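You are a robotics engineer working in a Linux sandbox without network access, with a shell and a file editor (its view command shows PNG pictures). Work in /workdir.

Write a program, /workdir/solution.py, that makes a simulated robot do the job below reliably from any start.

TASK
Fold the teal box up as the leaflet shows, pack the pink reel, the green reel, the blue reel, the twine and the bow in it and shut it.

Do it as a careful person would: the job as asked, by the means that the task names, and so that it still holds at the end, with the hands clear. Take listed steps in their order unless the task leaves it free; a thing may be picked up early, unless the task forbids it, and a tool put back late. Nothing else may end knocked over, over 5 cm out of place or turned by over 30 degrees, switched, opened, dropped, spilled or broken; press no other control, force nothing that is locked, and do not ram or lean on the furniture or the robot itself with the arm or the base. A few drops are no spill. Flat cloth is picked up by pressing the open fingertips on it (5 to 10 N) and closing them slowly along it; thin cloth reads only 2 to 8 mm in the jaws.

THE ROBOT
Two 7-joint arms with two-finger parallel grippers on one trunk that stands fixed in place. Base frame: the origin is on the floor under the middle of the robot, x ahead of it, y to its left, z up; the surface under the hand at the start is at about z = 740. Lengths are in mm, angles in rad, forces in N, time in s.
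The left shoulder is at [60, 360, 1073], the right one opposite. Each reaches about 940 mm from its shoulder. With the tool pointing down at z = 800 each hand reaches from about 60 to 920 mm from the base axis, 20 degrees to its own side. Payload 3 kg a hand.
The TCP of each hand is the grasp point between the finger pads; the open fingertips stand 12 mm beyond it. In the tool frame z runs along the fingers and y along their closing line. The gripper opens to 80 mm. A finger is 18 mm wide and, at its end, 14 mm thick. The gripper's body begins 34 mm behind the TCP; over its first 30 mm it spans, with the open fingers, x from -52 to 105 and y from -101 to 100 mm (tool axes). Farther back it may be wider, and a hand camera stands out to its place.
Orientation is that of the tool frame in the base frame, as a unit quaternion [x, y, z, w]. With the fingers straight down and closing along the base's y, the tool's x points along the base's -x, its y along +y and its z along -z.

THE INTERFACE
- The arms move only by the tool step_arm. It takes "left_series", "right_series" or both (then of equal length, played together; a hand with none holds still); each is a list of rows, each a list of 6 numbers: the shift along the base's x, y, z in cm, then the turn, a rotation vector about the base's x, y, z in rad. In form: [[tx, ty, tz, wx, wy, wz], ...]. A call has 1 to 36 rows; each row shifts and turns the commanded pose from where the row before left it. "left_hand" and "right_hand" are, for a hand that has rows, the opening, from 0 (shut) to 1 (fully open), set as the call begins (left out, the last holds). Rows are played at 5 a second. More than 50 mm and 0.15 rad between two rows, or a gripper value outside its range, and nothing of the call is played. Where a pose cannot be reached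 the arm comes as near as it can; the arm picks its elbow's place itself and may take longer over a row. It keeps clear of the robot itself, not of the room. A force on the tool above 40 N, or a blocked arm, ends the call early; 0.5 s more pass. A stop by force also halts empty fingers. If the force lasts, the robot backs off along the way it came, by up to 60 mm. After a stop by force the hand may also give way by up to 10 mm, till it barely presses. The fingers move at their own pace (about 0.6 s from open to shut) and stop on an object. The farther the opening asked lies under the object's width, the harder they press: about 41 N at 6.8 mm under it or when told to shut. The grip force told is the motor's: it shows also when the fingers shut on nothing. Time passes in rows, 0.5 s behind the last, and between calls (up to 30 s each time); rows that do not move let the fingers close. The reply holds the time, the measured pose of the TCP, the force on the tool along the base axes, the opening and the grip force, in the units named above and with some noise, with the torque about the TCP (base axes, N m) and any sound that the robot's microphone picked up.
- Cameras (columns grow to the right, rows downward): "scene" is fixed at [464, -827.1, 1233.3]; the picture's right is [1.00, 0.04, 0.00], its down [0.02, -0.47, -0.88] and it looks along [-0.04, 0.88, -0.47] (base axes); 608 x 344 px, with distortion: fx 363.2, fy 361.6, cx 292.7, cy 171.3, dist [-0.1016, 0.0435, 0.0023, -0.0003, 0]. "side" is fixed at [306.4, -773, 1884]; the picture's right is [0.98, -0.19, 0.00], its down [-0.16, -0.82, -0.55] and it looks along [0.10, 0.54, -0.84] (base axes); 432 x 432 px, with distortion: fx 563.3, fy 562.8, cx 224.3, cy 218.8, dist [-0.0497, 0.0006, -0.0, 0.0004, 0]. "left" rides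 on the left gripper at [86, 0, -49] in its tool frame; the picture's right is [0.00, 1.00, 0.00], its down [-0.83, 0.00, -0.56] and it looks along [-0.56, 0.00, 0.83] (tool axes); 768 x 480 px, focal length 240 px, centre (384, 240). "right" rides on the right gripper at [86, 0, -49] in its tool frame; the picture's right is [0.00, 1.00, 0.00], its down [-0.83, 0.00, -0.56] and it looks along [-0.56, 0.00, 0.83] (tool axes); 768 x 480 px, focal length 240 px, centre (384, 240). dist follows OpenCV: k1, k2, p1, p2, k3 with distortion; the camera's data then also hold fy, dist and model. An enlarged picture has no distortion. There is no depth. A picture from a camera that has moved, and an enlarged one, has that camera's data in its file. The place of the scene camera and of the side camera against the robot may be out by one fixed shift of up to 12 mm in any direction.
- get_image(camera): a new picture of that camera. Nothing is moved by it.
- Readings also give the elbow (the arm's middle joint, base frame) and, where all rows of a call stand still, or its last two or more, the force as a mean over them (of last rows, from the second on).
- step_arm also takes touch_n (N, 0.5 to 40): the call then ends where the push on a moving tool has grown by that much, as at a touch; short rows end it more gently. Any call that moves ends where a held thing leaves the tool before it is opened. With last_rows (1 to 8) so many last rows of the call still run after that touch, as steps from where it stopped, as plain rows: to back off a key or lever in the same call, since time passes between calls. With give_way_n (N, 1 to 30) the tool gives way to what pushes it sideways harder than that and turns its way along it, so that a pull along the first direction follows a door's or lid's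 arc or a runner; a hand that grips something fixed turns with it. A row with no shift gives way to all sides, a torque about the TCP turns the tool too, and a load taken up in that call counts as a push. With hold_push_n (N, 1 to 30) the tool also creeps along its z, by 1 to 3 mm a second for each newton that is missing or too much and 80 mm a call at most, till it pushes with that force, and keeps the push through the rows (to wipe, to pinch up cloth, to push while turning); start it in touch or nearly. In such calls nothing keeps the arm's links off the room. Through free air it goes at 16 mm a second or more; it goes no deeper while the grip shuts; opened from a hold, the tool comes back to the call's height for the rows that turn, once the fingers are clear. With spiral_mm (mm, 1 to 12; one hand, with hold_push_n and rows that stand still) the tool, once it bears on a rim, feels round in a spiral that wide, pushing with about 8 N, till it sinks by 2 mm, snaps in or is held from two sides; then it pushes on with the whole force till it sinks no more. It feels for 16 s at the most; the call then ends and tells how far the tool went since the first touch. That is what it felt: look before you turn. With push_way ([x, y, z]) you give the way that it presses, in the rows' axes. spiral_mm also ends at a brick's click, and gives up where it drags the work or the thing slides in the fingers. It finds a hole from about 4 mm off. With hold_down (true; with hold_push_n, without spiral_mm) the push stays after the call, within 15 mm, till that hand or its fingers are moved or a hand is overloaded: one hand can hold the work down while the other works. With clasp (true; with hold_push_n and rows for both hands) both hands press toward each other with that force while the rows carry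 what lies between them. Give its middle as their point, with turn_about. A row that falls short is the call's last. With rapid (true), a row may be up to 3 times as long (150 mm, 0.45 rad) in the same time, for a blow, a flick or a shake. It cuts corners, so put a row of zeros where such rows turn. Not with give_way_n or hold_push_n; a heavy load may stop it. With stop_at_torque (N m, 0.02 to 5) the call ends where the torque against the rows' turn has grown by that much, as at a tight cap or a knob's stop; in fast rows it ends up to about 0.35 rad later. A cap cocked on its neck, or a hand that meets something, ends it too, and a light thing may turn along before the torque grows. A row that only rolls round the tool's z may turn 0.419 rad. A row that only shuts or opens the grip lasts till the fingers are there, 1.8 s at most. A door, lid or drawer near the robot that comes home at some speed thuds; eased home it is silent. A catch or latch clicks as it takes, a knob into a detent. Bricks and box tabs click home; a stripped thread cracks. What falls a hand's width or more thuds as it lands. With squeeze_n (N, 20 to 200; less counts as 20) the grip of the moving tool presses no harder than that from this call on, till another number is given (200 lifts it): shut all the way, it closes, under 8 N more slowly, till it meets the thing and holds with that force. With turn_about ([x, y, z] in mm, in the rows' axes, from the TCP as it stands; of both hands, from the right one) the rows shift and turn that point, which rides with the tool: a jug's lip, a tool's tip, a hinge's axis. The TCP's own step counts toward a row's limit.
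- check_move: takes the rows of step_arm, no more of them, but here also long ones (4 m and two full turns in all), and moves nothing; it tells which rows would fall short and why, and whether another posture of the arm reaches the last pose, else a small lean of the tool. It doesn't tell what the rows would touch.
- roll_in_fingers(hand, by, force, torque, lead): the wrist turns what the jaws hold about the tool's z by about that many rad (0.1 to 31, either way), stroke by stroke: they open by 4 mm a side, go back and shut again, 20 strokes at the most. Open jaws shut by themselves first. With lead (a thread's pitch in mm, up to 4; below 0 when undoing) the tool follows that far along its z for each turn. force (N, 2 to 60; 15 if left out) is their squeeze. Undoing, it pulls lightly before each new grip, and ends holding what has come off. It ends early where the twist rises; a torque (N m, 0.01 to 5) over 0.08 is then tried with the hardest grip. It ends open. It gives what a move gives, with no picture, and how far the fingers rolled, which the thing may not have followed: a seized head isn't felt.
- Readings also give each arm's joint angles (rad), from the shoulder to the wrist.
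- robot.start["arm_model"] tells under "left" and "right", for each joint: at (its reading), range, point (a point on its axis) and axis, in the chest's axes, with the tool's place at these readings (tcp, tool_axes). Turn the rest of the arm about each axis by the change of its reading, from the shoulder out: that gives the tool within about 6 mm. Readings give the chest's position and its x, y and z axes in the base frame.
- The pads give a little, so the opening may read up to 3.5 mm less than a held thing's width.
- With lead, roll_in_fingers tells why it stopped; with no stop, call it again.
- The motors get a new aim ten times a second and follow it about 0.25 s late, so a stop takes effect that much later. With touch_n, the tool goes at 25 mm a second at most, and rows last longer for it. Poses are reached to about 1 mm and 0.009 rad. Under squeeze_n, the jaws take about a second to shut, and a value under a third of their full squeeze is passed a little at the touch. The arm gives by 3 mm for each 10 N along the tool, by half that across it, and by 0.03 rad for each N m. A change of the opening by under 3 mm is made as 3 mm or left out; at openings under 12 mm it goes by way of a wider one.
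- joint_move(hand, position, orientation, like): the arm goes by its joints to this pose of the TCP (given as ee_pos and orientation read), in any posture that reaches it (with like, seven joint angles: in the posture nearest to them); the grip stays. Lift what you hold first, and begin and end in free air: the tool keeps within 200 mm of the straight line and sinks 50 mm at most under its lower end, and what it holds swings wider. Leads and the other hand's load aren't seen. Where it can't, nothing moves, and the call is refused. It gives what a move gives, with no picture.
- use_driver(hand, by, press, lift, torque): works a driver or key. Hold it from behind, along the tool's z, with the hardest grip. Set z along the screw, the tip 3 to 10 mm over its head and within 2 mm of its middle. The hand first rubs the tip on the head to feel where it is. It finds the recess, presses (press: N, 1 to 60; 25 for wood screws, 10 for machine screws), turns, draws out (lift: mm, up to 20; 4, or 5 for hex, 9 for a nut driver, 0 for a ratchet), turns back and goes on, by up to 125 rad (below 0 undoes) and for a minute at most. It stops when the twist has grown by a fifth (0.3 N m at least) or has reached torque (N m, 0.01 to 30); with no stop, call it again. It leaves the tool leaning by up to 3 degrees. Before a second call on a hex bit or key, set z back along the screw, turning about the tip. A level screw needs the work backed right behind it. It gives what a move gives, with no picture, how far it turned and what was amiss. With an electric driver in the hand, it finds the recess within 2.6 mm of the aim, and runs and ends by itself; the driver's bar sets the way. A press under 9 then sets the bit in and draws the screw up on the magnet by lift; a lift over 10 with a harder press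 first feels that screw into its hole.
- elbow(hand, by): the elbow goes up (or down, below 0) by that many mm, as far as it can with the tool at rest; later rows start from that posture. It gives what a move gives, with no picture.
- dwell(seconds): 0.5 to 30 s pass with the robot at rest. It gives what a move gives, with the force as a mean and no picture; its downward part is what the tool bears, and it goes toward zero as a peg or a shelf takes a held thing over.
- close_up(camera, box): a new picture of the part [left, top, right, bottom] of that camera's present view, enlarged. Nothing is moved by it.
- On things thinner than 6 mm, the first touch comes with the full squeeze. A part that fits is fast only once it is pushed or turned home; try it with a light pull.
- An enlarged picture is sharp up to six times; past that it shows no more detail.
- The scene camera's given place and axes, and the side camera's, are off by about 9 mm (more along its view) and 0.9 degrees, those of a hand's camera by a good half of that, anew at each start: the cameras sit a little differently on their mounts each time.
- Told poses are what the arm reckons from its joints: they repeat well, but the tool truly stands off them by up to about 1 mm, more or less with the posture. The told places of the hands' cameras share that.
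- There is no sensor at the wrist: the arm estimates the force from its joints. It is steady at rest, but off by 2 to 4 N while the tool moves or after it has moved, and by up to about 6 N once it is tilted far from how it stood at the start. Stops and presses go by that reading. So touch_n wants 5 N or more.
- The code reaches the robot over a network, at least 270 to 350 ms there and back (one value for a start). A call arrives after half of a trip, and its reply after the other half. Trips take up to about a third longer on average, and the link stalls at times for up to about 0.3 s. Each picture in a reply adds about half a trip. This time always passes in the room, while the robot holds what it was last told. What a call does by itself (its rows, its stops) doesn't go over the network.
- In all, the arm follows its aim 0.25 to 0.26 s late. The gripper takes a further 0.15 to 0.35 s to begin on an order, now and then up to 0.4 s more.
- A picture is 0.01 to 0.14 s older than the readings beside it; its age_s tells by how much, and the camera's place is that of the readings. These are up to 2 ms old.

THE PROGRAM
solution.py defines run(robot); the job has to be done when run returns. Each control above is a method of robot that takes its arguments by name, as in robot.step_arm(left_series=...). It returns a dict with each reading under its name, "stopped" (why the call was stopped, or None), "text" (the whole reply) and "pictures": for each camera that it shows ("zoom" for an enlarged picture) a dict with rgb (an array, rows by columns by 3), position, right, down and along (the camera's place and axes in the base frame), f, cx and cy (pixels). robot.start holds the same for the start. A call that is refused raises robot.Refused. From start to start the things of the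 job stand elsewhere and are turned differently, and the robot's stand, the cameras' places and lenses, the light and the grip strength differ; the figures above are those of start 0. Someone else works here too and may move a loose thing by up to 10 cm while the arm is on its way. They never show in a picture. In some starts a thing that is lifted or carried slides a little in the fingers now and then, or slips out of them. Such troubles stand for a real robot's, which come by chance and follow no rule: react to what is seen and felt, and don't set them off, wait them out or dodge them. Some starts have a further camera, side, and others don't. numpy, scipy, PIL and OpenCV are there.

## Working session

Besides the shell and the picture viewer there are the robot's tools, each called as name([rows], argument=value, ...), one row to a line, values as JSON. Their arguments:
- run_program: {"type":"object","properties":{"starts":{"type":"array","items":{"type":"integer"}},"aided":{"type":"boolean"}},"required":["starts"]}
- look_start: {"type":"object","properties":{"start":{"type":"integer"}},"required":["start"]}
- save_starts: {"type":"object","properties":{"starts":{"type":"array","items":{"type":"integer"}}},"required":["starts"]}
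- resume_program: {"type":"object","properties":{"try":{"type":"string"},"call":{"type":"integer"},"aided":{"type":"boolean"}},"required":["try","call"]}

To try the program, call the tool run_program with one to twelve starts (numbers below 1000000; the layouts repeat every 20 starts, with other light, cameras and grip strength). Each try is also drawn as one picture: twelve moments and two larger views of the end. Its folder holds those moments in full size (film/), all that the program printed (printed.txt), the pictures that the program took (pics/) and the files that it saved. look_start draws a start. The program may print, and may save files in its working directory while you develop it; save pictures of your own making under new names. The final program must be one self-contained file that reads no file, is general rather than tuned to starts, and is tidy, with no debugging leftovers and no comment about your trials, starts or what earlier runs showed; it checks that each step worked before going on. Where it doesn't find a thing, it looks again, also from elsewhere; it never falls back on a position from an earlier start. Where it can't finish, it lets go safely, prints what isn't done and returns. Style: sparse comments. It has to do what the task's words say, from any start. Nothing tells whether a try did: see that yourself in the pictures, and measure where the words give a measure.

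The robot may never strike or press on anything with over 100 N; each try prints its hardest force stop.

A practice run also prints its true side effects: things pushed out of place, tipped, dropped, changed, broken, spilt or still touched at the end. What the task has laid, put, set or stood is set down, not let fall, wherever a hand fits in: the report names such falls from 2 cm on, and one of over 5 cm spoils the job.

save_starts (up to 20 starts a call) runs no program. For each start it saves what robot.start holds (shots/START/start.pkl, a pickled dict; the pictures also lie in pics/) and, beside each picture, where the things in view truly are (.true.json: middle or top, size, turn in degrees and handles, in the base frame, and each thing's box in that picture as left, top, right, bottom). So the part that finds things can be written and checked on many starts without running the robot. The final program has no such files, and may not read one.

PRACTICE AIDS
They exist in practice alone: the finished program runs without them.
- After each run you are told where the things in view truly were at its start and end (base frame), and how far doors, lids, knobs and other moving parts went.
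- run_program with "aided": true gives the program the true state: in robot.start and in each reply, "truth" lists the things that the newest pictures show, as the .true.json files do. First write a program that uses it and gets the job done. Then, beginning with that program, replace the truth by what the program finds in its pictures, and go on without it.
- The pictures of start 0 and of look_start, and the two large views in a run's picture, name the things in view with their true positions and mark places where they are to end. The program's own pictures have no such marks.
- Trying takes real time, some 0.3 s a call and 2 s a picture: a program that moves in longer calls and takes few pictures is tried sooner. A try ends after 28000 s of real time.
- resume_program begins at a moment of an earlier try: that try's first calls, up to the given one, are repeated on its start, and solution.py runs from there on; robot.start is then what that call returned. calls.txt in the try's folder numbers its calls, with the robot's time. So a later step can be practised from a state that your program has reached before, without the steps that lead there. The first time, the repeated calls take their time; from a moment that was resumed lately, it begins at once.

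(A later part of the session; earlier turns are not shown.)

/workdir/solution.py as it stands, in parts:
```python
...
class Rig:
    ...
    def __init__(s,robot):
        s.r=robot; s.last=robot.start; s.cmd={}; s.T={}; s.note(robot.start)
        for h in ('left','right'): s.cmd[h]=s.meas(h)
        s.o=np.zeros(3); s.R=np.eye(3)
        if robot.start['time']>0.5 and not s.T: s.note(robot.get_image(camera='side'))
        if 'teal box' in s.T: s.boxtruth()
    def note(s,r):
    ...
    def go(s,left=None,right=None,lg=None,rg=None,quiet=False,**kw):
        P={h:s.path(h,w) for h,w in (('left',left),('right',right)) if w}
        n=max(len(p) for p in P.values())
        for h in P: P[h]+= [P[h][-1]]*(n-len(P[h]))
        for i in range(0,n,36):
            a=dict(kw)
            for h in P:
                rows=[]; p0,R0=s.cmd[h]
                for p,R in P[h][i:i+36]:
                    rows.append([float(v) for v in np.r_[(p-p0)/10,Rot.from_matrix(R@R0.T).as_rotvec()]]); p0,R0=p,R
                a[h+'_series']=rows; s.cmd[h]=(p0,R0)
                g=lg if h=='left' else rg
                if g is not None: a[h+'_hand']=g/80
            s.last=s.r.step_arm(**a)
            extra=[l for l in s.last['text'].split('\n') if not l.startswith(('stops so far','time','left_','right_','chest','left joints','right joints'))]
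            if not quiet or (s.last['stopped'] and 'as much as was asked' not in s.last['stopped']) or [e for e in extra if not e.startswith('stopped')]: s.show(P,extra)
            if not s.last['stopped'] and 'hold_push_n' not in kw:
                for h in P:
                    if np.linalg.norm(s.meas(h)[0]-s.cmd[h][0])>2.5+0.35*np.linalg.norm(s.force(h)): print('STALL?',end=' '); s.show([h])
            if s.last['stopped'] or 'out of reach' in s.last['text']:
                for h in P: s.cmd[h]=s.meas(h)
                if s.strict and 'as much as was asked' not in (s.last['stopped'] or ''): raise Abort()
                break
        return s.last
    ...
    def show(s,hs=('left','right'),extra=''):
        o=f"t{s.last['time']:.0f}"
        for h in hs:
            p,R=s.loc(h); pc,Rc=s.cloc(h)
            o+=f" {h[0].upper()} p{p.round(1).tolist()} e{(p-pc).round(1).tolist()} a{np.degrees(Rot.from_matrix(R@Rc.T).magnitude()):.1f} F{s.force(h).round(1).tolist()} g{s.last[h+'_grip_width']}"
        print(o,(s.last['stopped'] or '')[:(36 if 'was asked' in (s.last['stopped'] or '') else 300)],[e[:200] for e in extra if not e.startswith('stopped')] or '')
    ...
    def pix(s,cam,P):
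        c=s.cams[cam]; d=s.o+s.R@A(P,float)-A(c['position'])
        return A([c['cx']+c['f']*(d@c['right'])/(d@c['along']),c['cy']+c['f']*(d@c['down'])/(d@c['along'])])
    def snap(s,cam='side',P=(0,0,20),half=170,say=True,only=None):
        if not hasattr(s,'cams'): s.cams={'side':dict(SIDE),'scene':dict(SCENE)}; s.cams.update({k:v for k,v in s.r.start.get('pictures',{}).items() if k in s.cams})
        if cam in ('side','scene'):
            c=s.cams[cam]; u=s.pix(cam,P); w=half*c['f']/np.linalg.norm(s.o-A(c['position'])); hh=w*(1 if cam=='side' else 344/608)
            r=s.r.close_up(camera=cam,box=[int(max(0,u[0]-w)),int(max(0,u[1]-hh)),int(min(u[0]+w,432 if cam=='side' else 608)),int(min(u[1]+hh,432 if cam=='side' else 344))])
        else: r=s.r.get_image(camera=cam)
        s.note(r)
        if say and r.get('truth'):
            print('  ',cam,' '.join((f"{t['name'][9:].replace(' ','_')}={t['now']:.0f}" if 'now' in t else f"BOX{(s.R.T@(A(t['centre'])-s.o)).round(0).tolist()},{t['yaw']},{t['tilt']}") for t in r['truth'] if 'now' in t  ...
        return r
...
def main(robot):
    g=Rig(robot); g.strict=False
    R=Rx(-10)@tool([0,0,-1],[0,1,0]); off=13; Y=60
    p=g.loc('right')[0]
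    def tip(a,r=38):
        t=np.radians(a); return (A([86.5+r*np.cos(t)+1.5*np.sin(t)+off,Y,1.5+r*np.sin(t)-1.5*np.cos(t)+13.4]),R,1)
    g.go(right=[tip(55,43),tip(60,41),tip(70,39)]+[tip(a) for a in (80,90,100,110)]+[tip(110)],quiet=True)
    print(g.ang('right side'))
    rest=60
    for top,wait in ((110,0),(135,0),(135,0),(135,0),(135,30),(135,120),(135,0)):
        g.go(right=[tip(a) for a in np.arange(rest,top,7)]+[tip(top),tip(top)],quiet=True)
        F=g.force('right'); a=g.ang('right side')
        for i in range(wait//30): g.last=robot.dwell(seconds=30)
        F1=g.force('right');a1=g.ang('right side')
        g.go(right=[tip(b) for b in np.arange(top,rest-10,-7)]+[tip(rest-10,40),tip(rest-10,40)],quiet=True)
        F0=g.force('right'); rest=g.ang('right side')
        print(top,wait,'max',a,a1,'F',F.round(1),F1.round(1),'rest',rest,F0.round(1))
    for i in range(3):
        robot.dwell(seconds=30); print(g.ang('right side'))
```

View /workdir/pics/top.png

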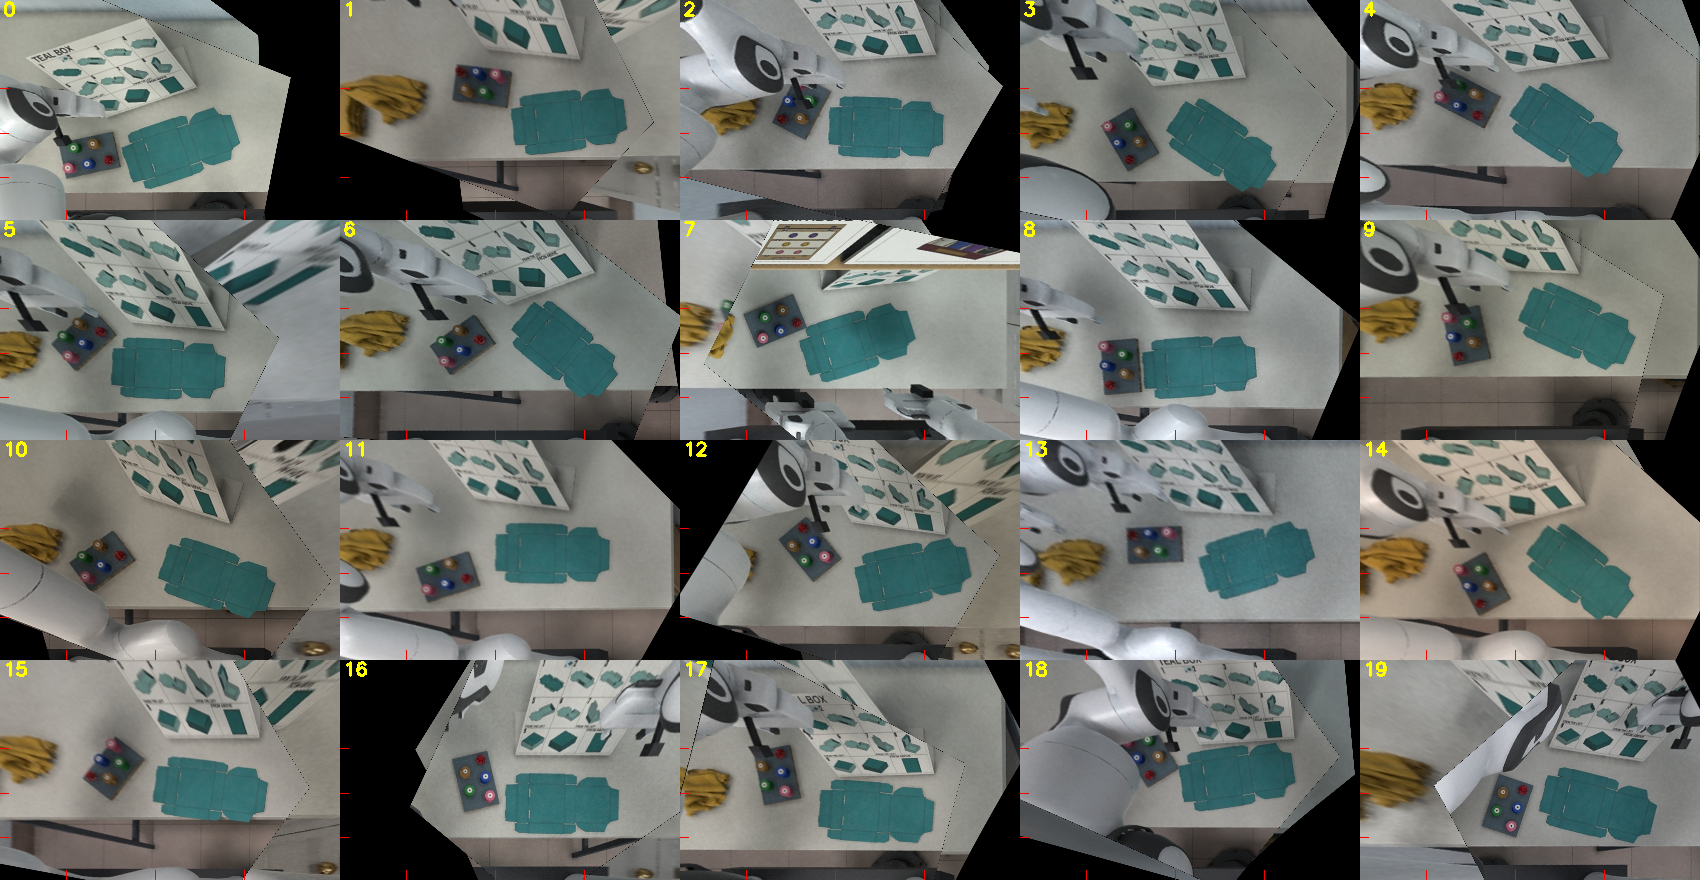

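```bash
cd /workdir
cat > core.py <<'EOF'
import numpy as np
import cv2
from scipy.spatial.transform import Rotation as Rot

L, R = 'left', 'right'
TABLE = 740.0
UP = np.array([0.0, 0.0, 1.0])


def vec(*v):
    return np.array(v, float)


def unit(v):
    v = np.asarray(v, float)
    return v / np.linalg.norm(v)


def turn(axis, deg):
    return Rot.from_rotvec(unit(axis) * np.radians(deg)).as_matrix()


def sind(a):
    return np.sin(np.radians(a))


def cosd(a):
    return np.cos(np.radians(a))


def down(azimuth, lean=0.0, toward=0.0):
    """Fingers down, the camera on the side `azimuth`, the wrist leaning toward the side `toward`."""
    x = vec(cosd(azimuth), sind(azimuth), 0)
    upright = np.c_[x, np.cross(-UP, x), -UP]
    return turn((-sind(toward), cosd(toward), 0), lean) @ upright


class Trouble(Exception):
    pass


class Rig:
    """Both arms, commanded in a work frame that lies on the table."""

    def __init__(self, robot):
        self.robot = robot
        self.last = robot.start
        self.origin, self.axes = vec(0, 0, TABLE), np.eye(3)
        self.aim = {h: self.measured(h) for h in (L, R)}

    def set_frame(self, x, y, yaw):
        self.origin, self.axes = vec(x, y, TABLE), turn(UP, yaw)

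    def measured(self, hand):
        return (np.array(self.last[hand + '_ee_pos'], float),
                Rot.from_quat(self.last[hand + '_orientation']).as_matrix())

    def pos(self, hand):
        return self.axes.T @ (self.measured(hand)[0] - self.origin)

    def aim_pos(self, hand):
        return self.axes.T @ (self.aim[hand][0] - self.origin)

    def aim_rot(self, hand):
        return self.axes.T @ self.aim[hand][1]

    def force(self, hand):
        return self.axes.T @ np.array(self.last[hand + '_force'], float)

    def width(self, hand):
        return self.last[hand + '_grip_width']

    def rows(self, hand, way):
        """Poses, one a row, through way points (position, rotation or None, mm a row)."""
        p0, r0 = self.aim[hand]
        poses = []
        for point in way:
            p, r, step = (*point, 40.0)[:3]
            p1 = self.origin + self.axes @ np.asarray(p, float)
            r1 = r0 if r is None else self.axes @ r
            rv = Rot.from_matrix(r1 @ r0.T).as_rotvec()
            n = int(max(1, np.ceil(np.linalg.norm(p1 - p0) / step), np.ceil(np.linalg.norm(rv) / 0.13)))
            poses += [(p0 + (p1 - p0) * k / n, Rot.from_rotvec(rv * k / n).as_matrix() @ r0)
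                      for k in range(1, n + 1)]
            p0, r0 = p1, r1
        return poses

    def move(self, ways, grip=None, rest=0, **options):
        """Plays the ways {hand: way points}; gives why the move was stopped, or None."""
        plan = {h: self.rows(h, way) for h, way in ways.items()}
        n = max(len(p) for p in plan.values()) + rest
        plan = {h: p + p[-1:] * (n - len(p)) for h, p in plan.items()}
        for i in range(0, n, 36):
            args = dict(options)
            for h, poses in plan.items():
                series = []
                for p, r in poses[i:i + 36]:
                    p0, r0 = self.aim[h]
                    series.append(np.r_[(p - p0) / 10, Rot.from_matrix(r @ r0.T).as_rotvec()].tolist())
                    self.aim[h] = (p, r)
                args[h + '_series'] = series
                if grip and h in grip:
                    args[h + '_hand'] = float(np.clip(grip[h] / 80, 0, 1))
            self.last = self.robot.step_arm(**args)
            why = self.last['stopped'] or ('out of reach' if 'out of reach' in self.last['text'] else None)
            self.log(plan, why)
            if why:
                for h in plan:
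                    self.aim[h] = self.measured(h)
                return why
        return None

    def log(self, hands, why):
        pass

    def go(self, hand, *way, grip=None, **options):
        return self.move({hand: way}, None if grip is None else {hand: grip}, **options)

    def sync(self, hand):
        self.aim[hand] = self.measured(hand)

    def travel(self, ways, grip=None):
        """A move through free air that has to arrive."""
        for _ in range(2):
            why = self.move(ways, grip, rest=1)
            late = [h for h in ways if np.linalg.norm(self.measured(h)[0] - self.aim[h][0]) > 2.5]
            if not why and not late:
                return
            if why and 'force' in why:
                break
            for h in late:
                self.sync(h)
            ways = {h: way[-1:] for h, way in ways.items()}
        raise Trouble('an arm did not get where it was sent')

    def rise(self, *hands, to=130.0, grip=None):
        """Takes the hands straight up, out of any contact."""
        ways = {}
        for h in hands:
            p = self.aim_pos(h)
            ways[h] = [(p + 24 * UP, None, 8), (vec(p[0], p[1], max(to, p[2] + 40)), None)]
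        self.move(ways, grip, rest=2)
        for h in hands:
            self.sync(h)

    def touch(self, hand, way, reach, step=0.7, force=6.0):
        """Feels along `way`; gives the TCP's place at the touch, or None."""
        why = self.go(hand, (self.aim_pos(hand) + unit(way) * reach, None, step), touch_n=force)
        return self.pos(hand) if why and 'force' in why else None

    def press(self, hand, bias=(0, 0), reach=14.0, force=24.0):
        """Comes down on the work and keeps pressing it to the table."""
        p = self.touch(hand, -UP, reach, step=1.0)
        if p is None:
            raise Trouble('nothing was felt under the holding hand')
        shoulder = self.axes.T @ (vec(60, 360 if hand == L else -360, TABLE) - self.origin)
        shift = 0.1 * force * unit((shoulder - p) * (1, 1, 0)) + vec(*bias, 0)
        self.go(hand, (p + shift, None, np.linalg.norm(shift) / 9.5), rest=2,
                hold_push_n=force, hold_down=True, push_way=[0, 0, -1])
        return p
EOF
cat > dev.py <<'EOF'


# ---- development helpers
import traceback
SHORT={'right side':'rs','left side':'ls','right front ear':'rfe','left front ear':'lfe','right back ear':'rbe','left back ear':'lbe','front wall':'fw','wall top':'wt','inner wall':'iw','back wall':'bw','lid':'lid','right lid wing':'rw','left lid wing':'lw'}
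class Dev(Rig):
    verbose=False
    def __init__(s,robot):
        super().__init__(robot); s.T={}; s.note(robot.start)
        s.cams={}
    def note(s,r):
        for t in (r.get('truth') or []): s.T[t['name']]=t
    def log(s,hands,why):
        extra=[l for l in s.last['text'].split('\n') if not l.startswith(('stops so far','time','left_','right_','chest','left joints','right joints','stopped'))]
        odd=why and 'as much as was asked' not in why
        far=[h for h in hands if not why and np.linalg.norm((s.measured(h)[0]-s.aim[h][0])[:2])>2.5+0.45*np.linalg.norm(s.force(h))]
        if s.verbose or odd or extra or far: s.show(hands,('OFF ' if far else '')+(why or '')[:(30 if not odd else 160)]+' '.join(e[:160] for e in extra))
    def show(s,hands=(L,R),msg=''):
        o=f"t{s.last['time']:.0f}"
        for h in hands:
            o+=f" {h[0].upper()} {s.pos(h).round(1).tolist()} e{(s.pos(h)-s.aim_pos(h)).round(1).tolist()} F{s.force(h).round(1).tolist()} g{s.width(h)}"
        print(o.replace(', ',','),msg)
    def pix(s,cam,P):
        if cam not in s.cams:
            r=s.robot.get_image(camera=cam); s.cams[cam]=r['pictures'][cam]
        c=s.cams[cam]; d=s.origin+s.axes@np.array(P,float)-np.array(c['position']); z=d@c['along']
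        return vec(c['cx']+c['f']*(d@c['right'])/z,c['cy']+c['f']*(d@c['down'])/z),c['f']/z,c['rgb'].shape
    def snap(s,tag='',cam='side',P=(0,0,20),half=190,say=True):
        if cam in ('side','scene'):
            u,k,sh=s.pix(cam,P); w=half*k; hh=w*sh[0]/sh[1]
            r=s.robot.close_up(camera=cam,box=[int(max(0,u[0]-w)),int(max(0,u[1]-hh)),int(min(u[0]+w,sh[1])),int(min(u[1]+hh,sh[0]))])
        else: r=s.robot.get_image(camera=cam)
        s.note(r)
        if say and r.get('truth'):
            o=[]
            for t in sorted(r['truth'],key=lambda t:t['name']):
                n=t['name']
                if n=='teal box':
                    c=s.axes.T@(np.array(t['centre'])-s.origin); o.append(f"BOX({c[0]:.0f},{c[1]:.0f},{c[2]:.0f} yaw{t['yaw']:.0f} tilt{t['tilt']:.0f})")
                elif n.startswith('teal') and 'now' in t and abs(t['now'])>1: o.append(f"{SHORT.get(n[9:],n[9:])}={t['now']:.0f}")
            print('  ',tag,' '.join(o))
        return r
    def true_frame(s):
        if 'teal box' not in s.T: s.note(s.robot.get_image(camera='side'))
        else: s.snap(say=False,half=120) if s.axes[0,0]!=1 else None
        b=s.T['teal box']; s.set_frame(b['centre'][0],b['centre'][1],b['yaw'])
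def run(robot):
    try: main(Dev(robot))
    except Trouble as e: print('TROUBLE',e,traceback.format_exc().split('\n')[-8:-3:2])
EOF
cat > steps.py <<'EOF'


CARD = 3.0
TIP = 12.0
FINGER = 13.0
FINGER_HALF = 8.5


def tcp_for(rot, point, way, gap=0.0):
    """The TCP that puts the foot of the finger's back that faces `way` at `point`."""
    side = np.sign(rot[:, 1] @ way)
    low = FINGER_HALF * abs(rot[2, 0])
    return point - rot @ vec(0, side * (gap / 2 + FINGER), TIP) + low * UP


def grip_edge(rig, hand, rot, edge, out):
    """Sets the back of the shut fingers against a flat panel's edge, down on the table."""
    start = tcp_for(rot, edge + 5 * out, -out)
    rig.travel({hand: [(start + 60 * UP, rot), (start + 10 * UP, rot), (start + 4 * UP, rot, 3)]}, {hand: 0})
    floor = rig.touch(hand, -UP, 8, step=0.4)
    if floor is None:
        raise Trouble('the table was not felt')
    start[2] = floor[2] + 1.5
    rig.go(hand, (start + 1.5 * UP, rot, 1.5), (start - out, rot, 0.6))
    hit = rig.touch(hand, -out, 10, step=0.5, force=5)
    if hit is None:
        return None
    return vec(hit[0], hit[1], floor[2] - 0.3)


def fold_up(rig, hand, rot, hinge, out, width, over, times=2):
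    """Lifts a flat panel by its edge, then bends it on to `over` degrees with the fingertip."""
    foot = grip_edge(rig, hand, rot, hinge + width * out, out)
    if foot is None:
        return False
    pivot = foot - width * out

    def by_edge(a):
        return pivot + (width - 4 - 0.1 * a) * cosd(a) * out + width * sind(a) * UP

    def by_face(a, r):
        return pivot + (r * cosd(a) + CARD / 2 * sind(a)) * out + (CARD / 2 * (1 - cosd(a)) + r * sind(a)) * UP

    rig.go(hand, (foot + out, rot, 1), (by_edge(0), rot, 2.5), rest=2)
    rig.go(hand, *[(by_edge(a), rot, 3) for a in range(5, 51, 5)], rest=2)
    rig.show([hand], 'lifted')
    r = width - 9
    way = [(by_face(60, width - 6), rot, 5)] + [(by_face(a, r), rot, 6) for a in range(70, over, 10)]
    for k in range(times):
        way += [(by_face(over, r), rot, 4)] * 2
        back = [(by_face(a, r), rot, 8) for a in range(over - 10, 65, -10)]
        way += back + (back[::-1] if k < times - 1 else [])
    rig.go(hand, *way, (by_face(70, r) + 12 * out, rot, 6))
    return True


def hold(rig, hand, rot, x, y, bias=(0, 0), top=CARD):
    spot = vec(x, y, top + TIP)
    rig.travel({hand: [(spot + 100 * UP, rot), (spot + 7 * UP, rot)]}, {hand: 80})
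    rig.press(hand, bias)


def fold_side(rig, s):
    out = vec(s, 0, 0)
    rot = down(90, 10, 90)
    hold(rig, L, down(-90), -30 * s, -60, (1.5 * s, 0))
    rig.travel({R: [(vec(152 * s, 60, 130), rot)]}, {R: 0})
    fold_up(rig, R, rot, vec(86.5 * s, 60, 0), out, 47, 135, 3)
    rig.rise(R)
    rig.rise(L)


def fold_ear(rig, hand, s, end, tilt=10.0, over=175):
    """Sweeps the ear at the corner (s, end) round with the shut fingers."""
    rot = down(90 * end, 12, 90 * end)

    def spot(a, r=40.0):
        height = 45 - 20 * min(a, 120) / 120
        hinge = vec(s * (86.5 + height * sind(tilt)), 78 * end, 0)
        along = vec(-s * sind(a), end * cosd(a), 0)
        face = vec(s * cosd(a), end * sind(a), 0)
        reach = CARD / 2 + FINGER * abs(cosd(a)) + FINGER_HALF * abs(sind(a))
        return hinge + r * along + reach * face + (22 + TIP) * UP

    start = spot(0) + vec(10 * s, 0, 0)
    rig.travel({hand: [(start + 90 * UP, rot), (start, rot)]}, {hand: 0})
    back = [(spot(a), rot, 8) for a in range(over - 15, 80, -15)]
    there = [(spot(over), rot, 4)] * 2
    rig.go(hand, *[(spot(a), rot, 6) for a in range(0, over, 15)], *there)
    rig.show([hand]); rig.snap('ear max')
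    rig.go(hand, *back, *back[::-1], *there, *back, (spot(70), rot, 8))
    rig.rise(hand)
EOF
cat > mk.sh <<'EOF'
#!/bin/bash
cat core.py steps.py dev.py e.py > solution.py; python3 -c "import ast;ast.parse(open('solution.py').read())"
EOF
cat > e.py <<'EOF'
def main(g):
    g.true_frame()
    g.travel({L:[(vec(0,-200,200),down(-90))],R:[(vec(0,200,200),down(90))]})
    fold_side(g,1); g.snap('near'); g.true_frame()
    fold_side(g,-1); g.snap('far'); g.true_frame()
    g.travel({L:[(vec(0,-130,130),down(-90))]})
    hold(g,R,down(90),0,62)
    fold_ear(g,L,1,-1); g.snap('ear')
    fold_ear(g,L,-1,-1); g.snap('ear')
EOF
./mk.sh
```

```text
(no output)
```

run_program(starts=[2], aided=true)

```text
start 2: the program ran to its end; ended at 116 s after 39 calls; force stops 1, the hardest at 69 N; side effects: rb box is still touched; picture: runs/025_start2/film.png
truly, at the start (base frame, mm): teal box middle [528.0, -179.0, 741.0], turned 178.0 degrees; pink reel middle [709.0, 117.0, 757.0], turned 62.0 degrees; teal box inside top [528.0, -181.0, 743.0], turned 178.0 degrees; green reel middle [635.0, 66.0, 757.0], turned 62.0 degrees; blue reel middle [635.0, 157.0, 757.0], turned 62.0 degrees; twine middle [561.0, 106.0, 757.0], turned 62.0 degrees; bow middle [561.0, 196.0, 757.0], turned 62.0 degrees; teal box back wall middle [524.0, -284.0, 741.0], turned to -0.0 degrees (shut 90.0, open 0.0); teal box left back ear middle [634.0, -288.0, 741.0], turned to 0.0 degrees (shut 90.0, open 0.0); teal box left side middle [638.0, -183.0, 741.0], turned to 0.0 degrees (shut 90.0, open 0.0); yellow t-shirt middle [601.0, 409.0, 770.0], its own corners (two of the hem, then the upper outer ends) [[571.0, 397.0, 751.0], [596.0, 392.0, 741.0], [661.0, 324.0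, 741.0], [578.0, 510.0, 742.0]], the middle of its top edge [647.0, 427.0, 742.0], 22% lying open; teal box lid middle [521.0, -384.0, 741.0], turned to 0.0 degrees (shut 90.0, open 0.0); gift wrap work board middle [617.0, 121.0, 744.0], turned 62.0 degrees; teal box left lid wing middle [621.0, -391.0, 741.0], turned to 0.0 degrees (shut 90.0, open 0.0); teal box right back ear middle [415.0, -279.0, 741.0], turned to 0.0 degrees (shut 90.0, open 0.0); teal box right side middle [418.0, -175.0, 741.0], turned to 0.0 degrees (shut 90.0, open 0.0)
truly, at the end (base frame, mm): teal box middle [532.0, -182.0, 741.0], turned 177.0 degrees; pink reel middle [709.0, 117.0, 757.0], turned 62.0 degrees; teal box inside top [532.0, -184.0, 743.0], turned 177.0 degrees; green reel middle [635.0, 66.0, 757.0], turned 62.0 degrees; blue reel middle [635.0, 157.0, 757.0], turned 62.0 degrees; twine middle [561.0, 106.0, 757.0], turned 62.0 degrees; bow middle [561.0, 196.0, 757.0], turned 62.0 degrees; teal box right front ear middle [442.0, -69.0, 763.0], turned to 0.3 degrees (shut 90.0, open 0.0); teal box back wall middle [526.0, -287.0, 742.0], turned to 0.0 degrees (shut 90.0, open 0.0); teal box right back ear middle [429.0, -281.0, 763.0], turned to 0.0 degrees (shut 90.0, open 0.0); teal box right side middle [436.0, -177.0, 763.0], turned to 64.6 degrees (shut 90.0, open 0.0); teal box left back ear middle [634.0, -293.0, 751.0], turned to 0.0 degrees (shut 90.0, open 0.0); teal box left side middle [640.0, -189.0, 751.0], turned to 23.5 degrees (shut 90.0, open 0.0); teal box front wall middle [538.0, -77.0, 742.0], turned to 0.2 degrees (shut 90.0, open 0.0); teal box wall top middle [540.0, -50.0, 742.0], turned to -0.0 degrees (shut 90.0, open 0.0); teal box inner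 wall middle [541.0, -24.0, 742.0], turned to -0.0 degrees (shut 90.0, open 0.0)
truly, parts that move: teal box back wall turns from 90 (shut) to 0 (open) degrees: -0 at the start, -0 to -0 on the way, 0 at the end; teal box left back ear turns from 90 (shut) to 0 (open) degrees: 0 at the start, 0 to 0 on the way, 0 at the end; teal box left side turns from 90 (shut) to 0 (open) degrees: 0 at the start, 0 to 49.8 on the way, 23.5 at the end; teal box lid turns from 90 (shut) to 0 (open) degrees: 0 at the start, 0 to 0 on the way, -0 at the end; teal box left lid wing turns from 90 (shut) to 0 (open) degrees: 0 at the start, 0 to 0 on the way, 0 at the end; teal box right back ear turns from 90 (shut) to 0 (open) degrees: 0 at the start, 0 to 0 on the way, 0 at the end; teal box right side turns from 90 (shut) to 0 (open) degrees: 0 at the start, 0 to 90.6 on the way, 64.6 at the end; teal box inner wall turns from 90 (shut) to 0 (open) degrees: 0 at the start, 0 to 0 on the way, -0 at the end
t35 R [126.4,62.9,48.6] e[2.8,1.0,-0.6] F[9.4,4.7,2.0] g0.0 lifted
   near BOX(-1,-1,2 yaw179 tilt0) rs=68
t85 R [-125.6,63.4,50.6] e[-2.4,0.4,1.3] F[-6.4,3.1,0.2] g0.0 lifted
   far BOX(1,1,2 yaw178 tilt0) ls=24 rs=68
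t116 L [119.9,-118.4,35.5] e[1.1,-0.4,1.5] F[0.9,-1.1,0.0] g9.9 stopped in row 7 (left hand): the force on the tool passed its limit at 69 N (the readings are from after the stop); the commanded pose is now the measured one
TROUBLE an arm did not get where it was sent ['    ~~~~~~~~^^^^^^^^^^', '    rig.travel({hand: [(start + 90 * UP, rot), (start, rot)]}, {hand: 0})', '  File "solution.py", line 134, in travel']
```

View /workdir/runs/025_start2/film.png

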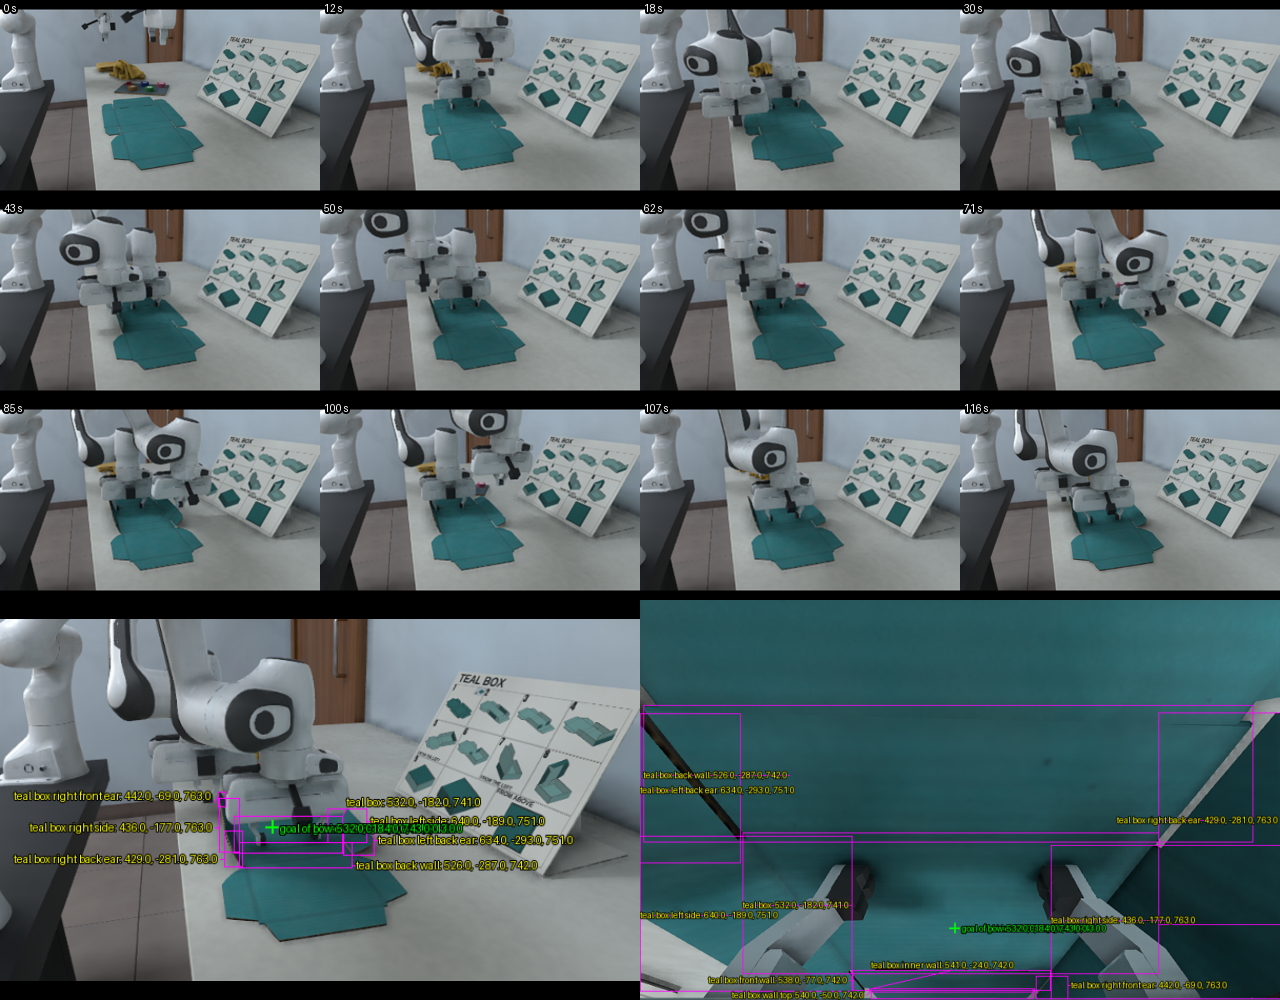

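```bash
cd /workdir && cut -c1-170 runs/025_start2/calls.txt
```

```text
1 3.5 s step_arm
2 6.2 s step_arm
3 9.1 s step_arm
4 12.3 s step_arm
5 14.6 s step_arm
6 17.6 s step_arm
7 21.4 s step_arm
8 23.7 s step_arm
9 27.6 s step_arm
10 29.8 s step_arm
11 35.1 s step_arm
12 43.2 s step_arm
13 48.0 s step_arm
14 50.3 s step_arm
15 52.7 s step_arm
16 53.0 s get_image
17 53.6 s close_up
18 54.1 s close_up
19 56.3 s step_arm
20 58.8 s step_arm
21 62.1 s step_arm
22 64.5 s step_arm
23 66.8 s step_arm
24 71.2 s step_arm
25 73.4 s step_arm
26 77.3 s step_arm
27 79.4 s step_arm
28 84.6 s step_arm
29 92.7 s step_arm
30 97.7 s step_arm
31 100.0 s step_arm
32 102.4 s step_arm
33 102.7 s close_up
34 103.2 s close_up
35 104.9 s step_arm
36 107.3 s step_arm
37 110.2 s step_arm
38 113.4 s step_arm
39 115.8 s step_arm
```

```bash
cd /workdir && python3 - <<'EOF'
s=open('steps.py').read()
a=s.index('    def by_face(a, r):'); b=s.index('def hold(')
s=s[:a]+'''    def by_face(a):
        if a <= 90:
            reach, height = width * cosd(a) + CARD / 2 * sind(a) - 3, max(5.0, width * sind(a) - 11)
        else:
            r = min((width - 12) / sind(a), width - 7)
            reach, height = r * cosd(a) - 1.5 * sind(a), r * sind(a) + CARD / 2 + 1.5 * cosd(a)
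        return pivot + reach * out + height * UP

    rig.go(hand, (foot + out, rot, 1), (by_edge(0), rot, 2.5), rest=2)
    rig.go(hand, *[(by_edge(a), rot, 3) for a in range(5, 51, 5)], rest=2)
    rig.show([hand], 'lifted')
    rig.go(hand, *[(by_edge(a) + (50 - a) / 3 * out, rot, 6) for a in (40, 30, 20)], (foot + 5 * out + 5 * UP, rot, 4),
           *[(by_face(a), rot, 4) for a in range(20, 90, 10)])
    there = [(by_face(a), rot, 6) for a in range(90, over - 4, 10)] + [(by_face(over), rot, 3)] * 2
    back = [(by_face(a), rot, 8) for a in range(over - 10, 65, -10)]
    rig.go(hand, *there)
    rig.show([hand]); rig.snap('max')
    rig.go(hand, *(back + there) * (times - 1), *back, (by_face(70) + 12 * out, rot, 6))
    return True


'''+s[b:]
s=s.replace("out, 47, 135, 3)","out, 47, 150, 3)")
s=s.replace('''    start = spot(0) + vec(10 * s, 0, 0)
    rig.travel({hand: [(start + 90 * UP, rot), (start, rot)]}, {hand: 0})
''','''    start = spot(0) + vec(28 * s, 0, 0)
    rig.come_down(hand, start, rot, 0)
''')
s=s.replace('''    rig.travel({hand: [(start + 60 * UP, rot), (start + 10 * UP, rot), (start + 4 * UP, rot, 3)]}, {hand: 0})
''','''    rig.come_down(hand, start + 4 * UP, rot, 0)
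''')
s=s.replace('''    rig.travel({hand: [(spot + 100 * UP, rot), (spot + 7 * UP, rot)]}, {hand: 80})
''','''    rig.come_down(hand, spot + 7 * UP, rot, 80)
''')
s=s.replace('''    rig.travel({R: [(vec(152 * s, 60, 130), rot)]}, {R: 0})
''','')
open('steps.py','w').write(s)
s=open('core.py').read()
s=s.replace('''    def rise(self''','''    def come_down(self, hand, p, rot, grip, height=130.0):
        """Goes over the place at a safe height, pauses there and sinks to it."""
        above = vec(p[0], p[1], max(height, p[2] + 30))
        self.travel({hand: [(above, rot)] * 3 + [(p + 50 * UP, rot, 25), (p + 6 * UP, rot, 12), (p, rot, 3)]}, {hand: grip})

    def rise(self''')
open('core.py','w').write(s)
EOF
./mk.sh
```

```text
(no output)
```

run_program(starts=[2], aided=true)

```text
start 2: the program ran to its end; ended at 194 s after 56 calls; force stops 1, the hardest at 63 N; side effects: rb box is still touched; picture: runs/026_start2/film.png
truly, at the start (base frame, mm): teal box middle [528.0, -179.0, 741.0], turned 178.0 degrees; pink reel middle [709.0, 117.0, 757.0], turned 62.0 degrees; teal box inside top [528.0, -181.0, 743.0], turned 178.0 degrees; green reel middle [635.0, 66.0, 757.0], turned 62.0 degrees; blue reel middle [635.0, 157.0, 757.0], turned 62.0 degrees; twine middle [561.0, 106.0, 757.0], turned 62.0 degrees; bow middle [561.0, 196.0, 757.0], turned 62.0 degrees; teal box back wall middle [524.0, -284.0, 741.0], turned to -0.0 degrees (shut 90.0, open 0.0); teal box left back ear middle [634.0, -288.0, 741.0], turned to 0.0 degrees (shut 90.0, open 0.0); teal box left side middle [638.0, -183.0, 741.0], turned to 0.0 degrees (shut 90.0, open 0.0); yellow t-shirt middle [601.0, 409.0, 770.0], its own corners (two of the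 hem, then the upper outer ends) [[571.0, 397.0, 751.0], [596.0, 392.0, 741.0], [661.0, 324.0, 741.0], [578.0, 510.0, 742.0]], the middle of its top edge [647.0, 427.0, 742.0], 22% lying open; teal box lid middle [521.0, -384.0, 741.0], turned to 0.0 degrees (shut 90.0, open 0.0); gift wrap work board middle [617.0, 121.0, 744.0], turned 62.0 degrees; teal box left lid wing middle [621.0, -391.0, 741.0], turned to 0.0 degrees (shut 90.0, open 0.0); teal box right back ear middle [415.0, -279.0, 741.0], turned to 0.0 degrees (shut 90.0, open 0.0); teal box right side middle [418.0, -175.0, 741.0], turned to 0.0 degrees (shut 90.0, open 0.0)
truly, at the end (base frame, mm): teal box middle [538.0, -245.0, 742.0], turned 179.0 degrees; pink reel middle [709.0, 117.0, 757.0], turned 62.0 degrees; teal box inside top [538.0, -247.0, 743.0], turned 179.0 degrees; green reel middle [635.0, 66.0, 757.0], turned 62.0 degrees; blue reel middle [635.0, 157.0, 757.0], turned 62.0 degrees; twine middle [561.0, 106.0, 757.0], turned 62.0 degrees; bow middle [561.0, 196.0, 757.0], turned 62.0 degrees; teal box right side middle [447.0, -244.0, 765.0], turned to 80.0 degrees (shut 90.0, open 0.0); teal box left side middle [629.0, -246.0, 765.0], turned to 78.7 degrees (shut 90.0, open 0.0); teal box back wall middle [537.0, -351.0, 742.0], turned to 0.0 degrees (shut 90.0, open 0.0); teal box front wall middle [539.0, -140.0, 742.0], turned to 0.3 degrees (shut 90.0, open 0.0); teal box right front ear middle [470.0, -146.0, 768.0], turned to 47.4 degrees (shut 90.0, open 0.0); teal box left front ear middle [631.0, -139.0, 764.0], turned to -1.4 degrees (shut 90.0, open 0.0); teal box right back ear middle [443.0, -349.0, 764.0], turned to -7.0 degrees (shut 90.0, open 0.0); teal box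 wall top middle [540.0, -113.0, 742.0], turned to -0.1 degrees (shut 90.0, open 0.0); teal box inner wall middle [540.0, -87.0, 742.0], turned to 0.4 degrees (shut 90.0, open 0.0)
truly, parts that move: teal box back wall turns from 90 (shut) to 0 (open) degrees: -0 at the start, -0 to -0 on the way, 0 at the end; teal box left back ear turns from 90 (shut) to 0 (open) degrees: 0 at the start, -13.3 to 0 on the way, -1.4 at the end; teal box left side turns from 90 (shut) to 0 (open) degrees: 0 at the start, 0 to 141.1 on the way, 78.7 at the end; teal box lid turns from 90 (shut) to 0 (open) degrees: 0 at the start, 0 to 0 on the way, -0 at the end; teal box left lid wing turns from 90 (shut) to 0 (open) degrees: 0 at the start, 0 to 0 on the way, 0 at the end; teal box right back ear turns from 90 (shut) to 0 (open) degrees: 0 at the start, -21 to 0 on the way, -7 at the end; teal box right side turns from 90 (shut) to 0 (open) degrees: 0 at the start, 0 to 144 on the way, 80 at the end; teal box inner wall turns from 90 (shut) to 0 (open) degrees: 0 at the start, 0 to 0.4 on the way, 0.4 at the end
t36 R [127.3,63.5,48.4] e[3.1,1.0,-0.8] F[8.9,4.7,2.0] g0.0 lifted
t47 R [66.9,61.7,36.0] e[2.6,-0.8,2.6] F[9.2,1.1,9.2] g0.0 
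   max BOX(-3,1,1 yaw179 tilt0) rbe=-21 rfe=-21 rs=144
   near BOX(1,-1,2 yaw179 tilt0) rbe=-7 rfe=-7 rs=81
t101 R [-126.2,64.0,49.9] e[-3.2,0.9,0.4] F[-7.2,1.1,0.7] g0.0 lifted
t112 R [-66.3,63.2,38.6] e[-3.1,0.1,4.9] F[-3.1,1.5,11.2] g0.0 
   max BOX(2,2,1 yaw178 tilt0) lbe=-13 lfe=-13 ls=141 rfe=-7 rs=75
   far BOX(2,0,2 yaw178 tilt0) lbe=-1 lfe=-1 ls=79 rfe=-7 rs=75
t154 L [49.6,-92.0,37.5] e[-22.6,-52.5,3.5] F[-0.3,0.2,-0.4] g0.0 stopped in row 23 (right hand): the force on the tool passed its limit at 63 N (the readings are from after the stop); the commanded pose is now the measured on
t154 L [49.6,-92.0,37.5] e[0.0,0.0,0.0] F[-0.3,0.2,-0.4] g0.0 
   ear max BOX(-12,18,1 yaw174 tilt0) lbe=-1 ls=79 rbe=-7 rfe=67 rs=83
   ear BOX(-14,67,2 yaw179 tilt0) lbe=-1 ls=79 rbe=-7 rfe=47 rs=80
t181 L [-72.9,-39.7,33.3] e[-0.6,-0.2,-0.7] F[1.9,-2.4,-0.3] g0.0 
   ear max BOX(-15,67,2 yaw179 tilt0) lfe=-1 ls=79 rbe=-7 rfe=47 rs=80
   ear BOX(-15,67,2 yaw179 tilt0) lfe=-1 ls=79 rbe=-7 rfe=47 rs=80
```

```bash
cd /workdir
cat >> steps.py <<'EOF'


def raise_front(rig):
    out, rot, x = vec(0, -1, 0), down(180), -15
    foot = grip_edge(rig, L, rot, vec(x, -182, 0), out)
    pivot = foot - 100.5 * out

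    def by_edge(a):
        return pivot + (97.5 - 0.07 * a) * cosd(a) * out + (100.5 - 0.07 * a) * sind(a) * UP

    rig.go(L, (foot + out, rot, 1), (by_edge(0), rot, 2.5), rest=2)
    for top in (10, 25, 40, 55, 70):
        rig.go(L, *[(by_edge(a), rot, 4) for a in (top - 10, top - 5, top)], rest=2)
        rig.show([L]); rig.snap(f'a{top}')
    rig.go(L, *[(by_edge(a) + (70 - a) / 2 * out, rot, 8) for a in (60, 50, 40, 30)], rest=2)
    rig.snap('rest')
EOF
cat > e.py <<'EOF'
def main(g):
    g.true_frame()
    g.rise(R)
    hold(g,R,down(0),15,150)
    fold_ear(g,L,1,-1); g.snap('ear')
    fold_ear(g,L,-1,-1); g.snap('ear')
    g.rise(R); g.true_frame()
    hold(g,R,down(0),40,80,(0,-1))
    raise_front(g)
EOF
./mk.sh; sed -n 38,48p runs/026_start2/calls.txt
```

```text
38 133.2 s close_up
39 134.9 s step_arm
40 138.9 s step_arm
41 141.9 s step_arm
42 145.2 s step_arm
43 149.1 s step_arm
44 154.4 s step_arm
45 154.8 s close_up
46 163.0 s step_arm
47 165.9 s step_arm
48 168.2 s step_arm
```

```bash
cd /workdir && sed -i 's/^    g.rise(R)$/    g.travel({L:[(vec(0,-130,130),down(-90))]})/' e.py && ./mk.sh && cat e.py
```

```text
def main(g):
    g.true_frame()
    g.travel({L:[(vec(0,-130,130),down(-90))]})
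    hold(g,R,down(0),15,150)
    fold_ear(g,L,1,-1); g.snap('ear')
    fold_ear(g,L,-1,-1); g.snap('ear')
    g.rise(R); g.true_frame()
    hold(g,R,down(0),40,80,(0,-1))
    raise_front(g)
```

resume_program(try="026_start2", call=38, aided=true)

```text
start 2: the program ran to its end; ended at 250 s after 41 calls; force stops 0; side effects: rb box is still touched; rb box back is still touched; rb box lid is still touched; picture: runs/027_start2/film.png
truly, at the start (base frame, mm): teal box middle [528.0, -179.0, 741.0], turned 178.0 degrees; pink reel middle [709.0, 117.0, 757.0], turned 62.0 degrees; teal box inside top [528.0, -181.0, 743.0], turned 178.0 degrees; green reel middle [635.0, 66.0, 757.0], turned 62.0 degrees; blue reel middle [635.0, 157.0, 757.0], turned 62.0 degrees; twine middle [561.0, 106.0, 757.0], turned 62.0 degrees; bow middle [561.0, 196.0, 757.0], turned 62.0 degrees; teal box back wall middle [524.0, -284.0, 741.0], turned to -0.0 degrees (shut 90.0, open 0.0); teal box left back ear middle [634.0, -288.0, 741.0], turned to 0.0 degrees (shut 90.0, open 0.0); teal box left side middle [638.0, -183.0, 741.0], turned to 0.0 degrees (shut 90.0, open 0.0); yellow t-shirt middle [601.0, 409.0, 770.0], its own corners (two of the hem, then the upper outer ends) [[571.0, 397.0, 751.0], [596.0, 392.0, 741.0], [661.0, 324.0, 741.0], [578.0, 510.0, 742.0]], the middle of its top edge [647.0, 427.0, 742.0], 22% lying open; teal box lid middle [521.0, -384.0, 741.0], turned to 0.0 degrees (shut 90.0, open 0.0); gift wrap work board middle [617.0, 121.0, 744.0], turned 62.0 degrees; teal box left lid wing middle [621.0, -391.0, 741.0], turned to 0.0 degrees (shut 90.0, open 0.0); teal box right back ear middle [415.0, -279.0, 741.0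], turned to 0.0 degrees (shut 90.0, open 0.0); teal box right side middle [418.0, -175.0, 741.0], turned to 0.0 degrees (shut 90.0, open 0.0)
truly, at the end (base frame, mm): teal box middle [527.0, -178.0, 741.0], turned 178.0 degrees; pink reel middle [709.0, 117.0, 757.0], turned 62.0 degrees; teal box inside top [527.0, -180.0, 743.0], turned 178.0 degrees; green reel middle [635.0, 66.0, 757.0], turned 62.0 degrees; blue reel middle [635.0, 157.0, 757.0], turned 62.0 degrees; twine middle [561.0, 106.0, 757.0], turned 62.0 degrees; bow middle [561.0, 196.0, 757.0], turned 62.0 degrees; teal box back wall middle [523.0, -284.0, 741.0], turned to -0.0 degrees (shut 90.0, open 0.0); teal box inner wall middle [532.0, -31.0, 782.0], turned to 1.0 degrees (shut 90.0, open 0.0); teal box right back ear middle [424.0, -280.0, 761.0], turned to -6.9 degrees (shut 90.0, open 0.0); teal box wall top middle [531.0, -53.0, 767.0], turned to 0.9 degrees (shut 90.0, open 0.0); teal box right side middle [430.0, -175.0, 763.0], turned to 64.4 degrees (shut 90.0, open 0.0); teal box front wall middle [530.0, -76.0, 754.0], turned to 30.6 degrees (shut 90.0, open 0.0); teal box lid middle [520.0, -384.0, 741.0], turned to 0.0 degrees (shut 90.0, open 0.0); teal box left front ear middle [596.0, -104.0, 774.0], turned to 93.7 degrees (shut 90.0, open 0.0); teal box left back ear middle [618.0, -286.0, 763.0], turned to -1.4 degrees (shut 90.0, open 0.0)
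truly, parts that move: teal box back wall turns from 90 (shut) to 0 (open) degrees: -0 at the start, -0 to -0 on the way, -0 at the end; teal box left back ear turns from 90 (shut) to 0 (open) degrees: 0 at the start, -13.3 to 0 on the way, -1.4 at the end; teal box left side turns from 90 (shut) to 0 (open) degrees: 0 at the start, 0 to 141.1 on the way, 70.1 at the end; teal box lid turns from 90 (shut) to 0 (open) degrees: 0 at the start, 0 to 0 on the way, 0 at the end; teal box left lid wing turns from 90 (shut) to 0 (open) degrees: 0 at the start, 0 to 0 on the way, 0 at the end; teal box right back ear turns from 90 (shut) to 0 (open) degrees: 0 at the start, -21 to 0 on the way, -6.9 at the end; teal box right side turns from 90 (shut) to 0 (open) degrees: 0 at the start, 0 to 144 on the way, 64.4 at the end; teal box inner wall turns from 90 (shut) to 0 (open) degrees: 0 at the start, 0 to 13.4 on the way, 1 at the end
t159 L [72.7,-39.6,35.0] e[0.5,-0.1,1.0] F[0.9,-3.2,0.3] g0.0 
   ear max BOX(-6,2,1 yaw177 tilt0) lbe=-1 rbe=-7 rfe=172 rs=57 wt=1
   ear BOX(-5,1,1 yaw177 tilt0) lbe=-1 rbe=-7 rfe=98 wt=1
t185 L [-72.4,-39.7,33.6] e[-0.1,-0.3,-0.4] F[3.2,-1.1,0.5] g0.0 
   ear max BOX(-2,-0,2 yaw178 tilt0) lbe=-1 lfe=170 ls=70 rbe=-7 wt=1
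   ear BOX(-2,-0,2 yaw178 tilt0) lbe=-1 lfe=94 rbe=-7 wt=1
t231 L [-15.2,-191.1,28.3] e[0.6,-2.5,-0.9] F[1.1,-5.1,-1.3] g0.0 
   a10 BOX(0,0,1 yaw178 tilt0) fw=6 iw=3 lfe=94 rbe=-7 rs=64 wt=4
t235 L [-16.2,-182.2,52.9] e[-0.3,-2.1,-0.7] F[0.7,-7.0,-1.6] g0.0 
   a25 BOX(-1,-0,1 yaw178 tilt0) fw=15 iw=10 lbe=-1 lfe=94 rbe=-7 rs=64 wt=11
t238 L [-16.2,-167.6,74.4] e[-0.3,-1.8,-0.3] F[1.3,-5.2,1.0] g0.0 
   a40 BOX(-1,-0,1 yaw178 tilt0) fw=28 iw=12 lfe=94 rbe=-7 rfe=98 rs=64 wt=14
t242 L [-16.0,-148.2,91.6] e[-0.2,-1.3,0.5] F[-0.3,-6.1,2.3] g0.0 
   a55 BOX(-1,-0,1 yaw178 tilt0) fw=42 iw=13 lfe=94 rbe=-7 rfe=98 rs=64 wt=15
t246 L [-15.0,-125.1,100.9] e[0.8,-0.2,-0.8] F[0.0,-3.1,-0.4] g0.0 
   a70 BOX(-1,-0,1 yaw178 tilt0) fw=64 iw=8 lfe=94 rbe=-7 rfe=98 rs=64 wt=9
   rest BOX(-1,-0,1 yaw178 tilt0) fw=31 lbe=-1 lfe=94 rbe=-7 rs=64
```

```bash
cd /workdir
cat >> steps.py <<'EOF'


def roll_front(rig):
    rot, x = down(180), -15

    def at(y, z, gap=50):
        return vec(x, y - gap / 2 - FINGER, z + TIP), rot, 5

    rig.go(L, at(-190, 40), at(-190, 40), grip=50, rest=3)
    for way in ([(-172, 38), (-150, 52), (-128, 66), (-103, 76), (-78, 80)], [(-64, 80), (-55, 74)], [(-47, 66), (-32, 56)], [(-32, 40)]):
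        rig.go(L, *[at(*p) for p in way], rest=2)
        rig.show([L]); rig.snap(str(way[-1]), half=130)
    rig.go(L, at(-35, 40, 36), grip=36, rest=3)
    rig.show([L]); rig.snap('36', half=130)
    for z in (26, 14):
        rig.go(L, at(-35, z, 36), rest=2)
        rig.show([L]); rig.snap(str(z), half=130)
    for gap in (28, 20, 14, 0):
        rig.go(L, at(-84 + max(gap, 11) + FINGER, 14, max(gap, 11)), grip=gap, rest=4)
        rig.show([L]); rig.snap(str(gap), half=130)
EOF
cat > e.py <<'EOF'
def main(g):
    g.true_frame()
    roll_front(g)
    g.go(L,(g.aim_pos(L),None),grip=30,rest=4)
    g.rise(L); g.snap('end',half=130); g.snap(cam='left')
EOF
./mk.sh; tail -1 runs/027_start2/calls.txt
```

```text
79 250.0 s close_up
```

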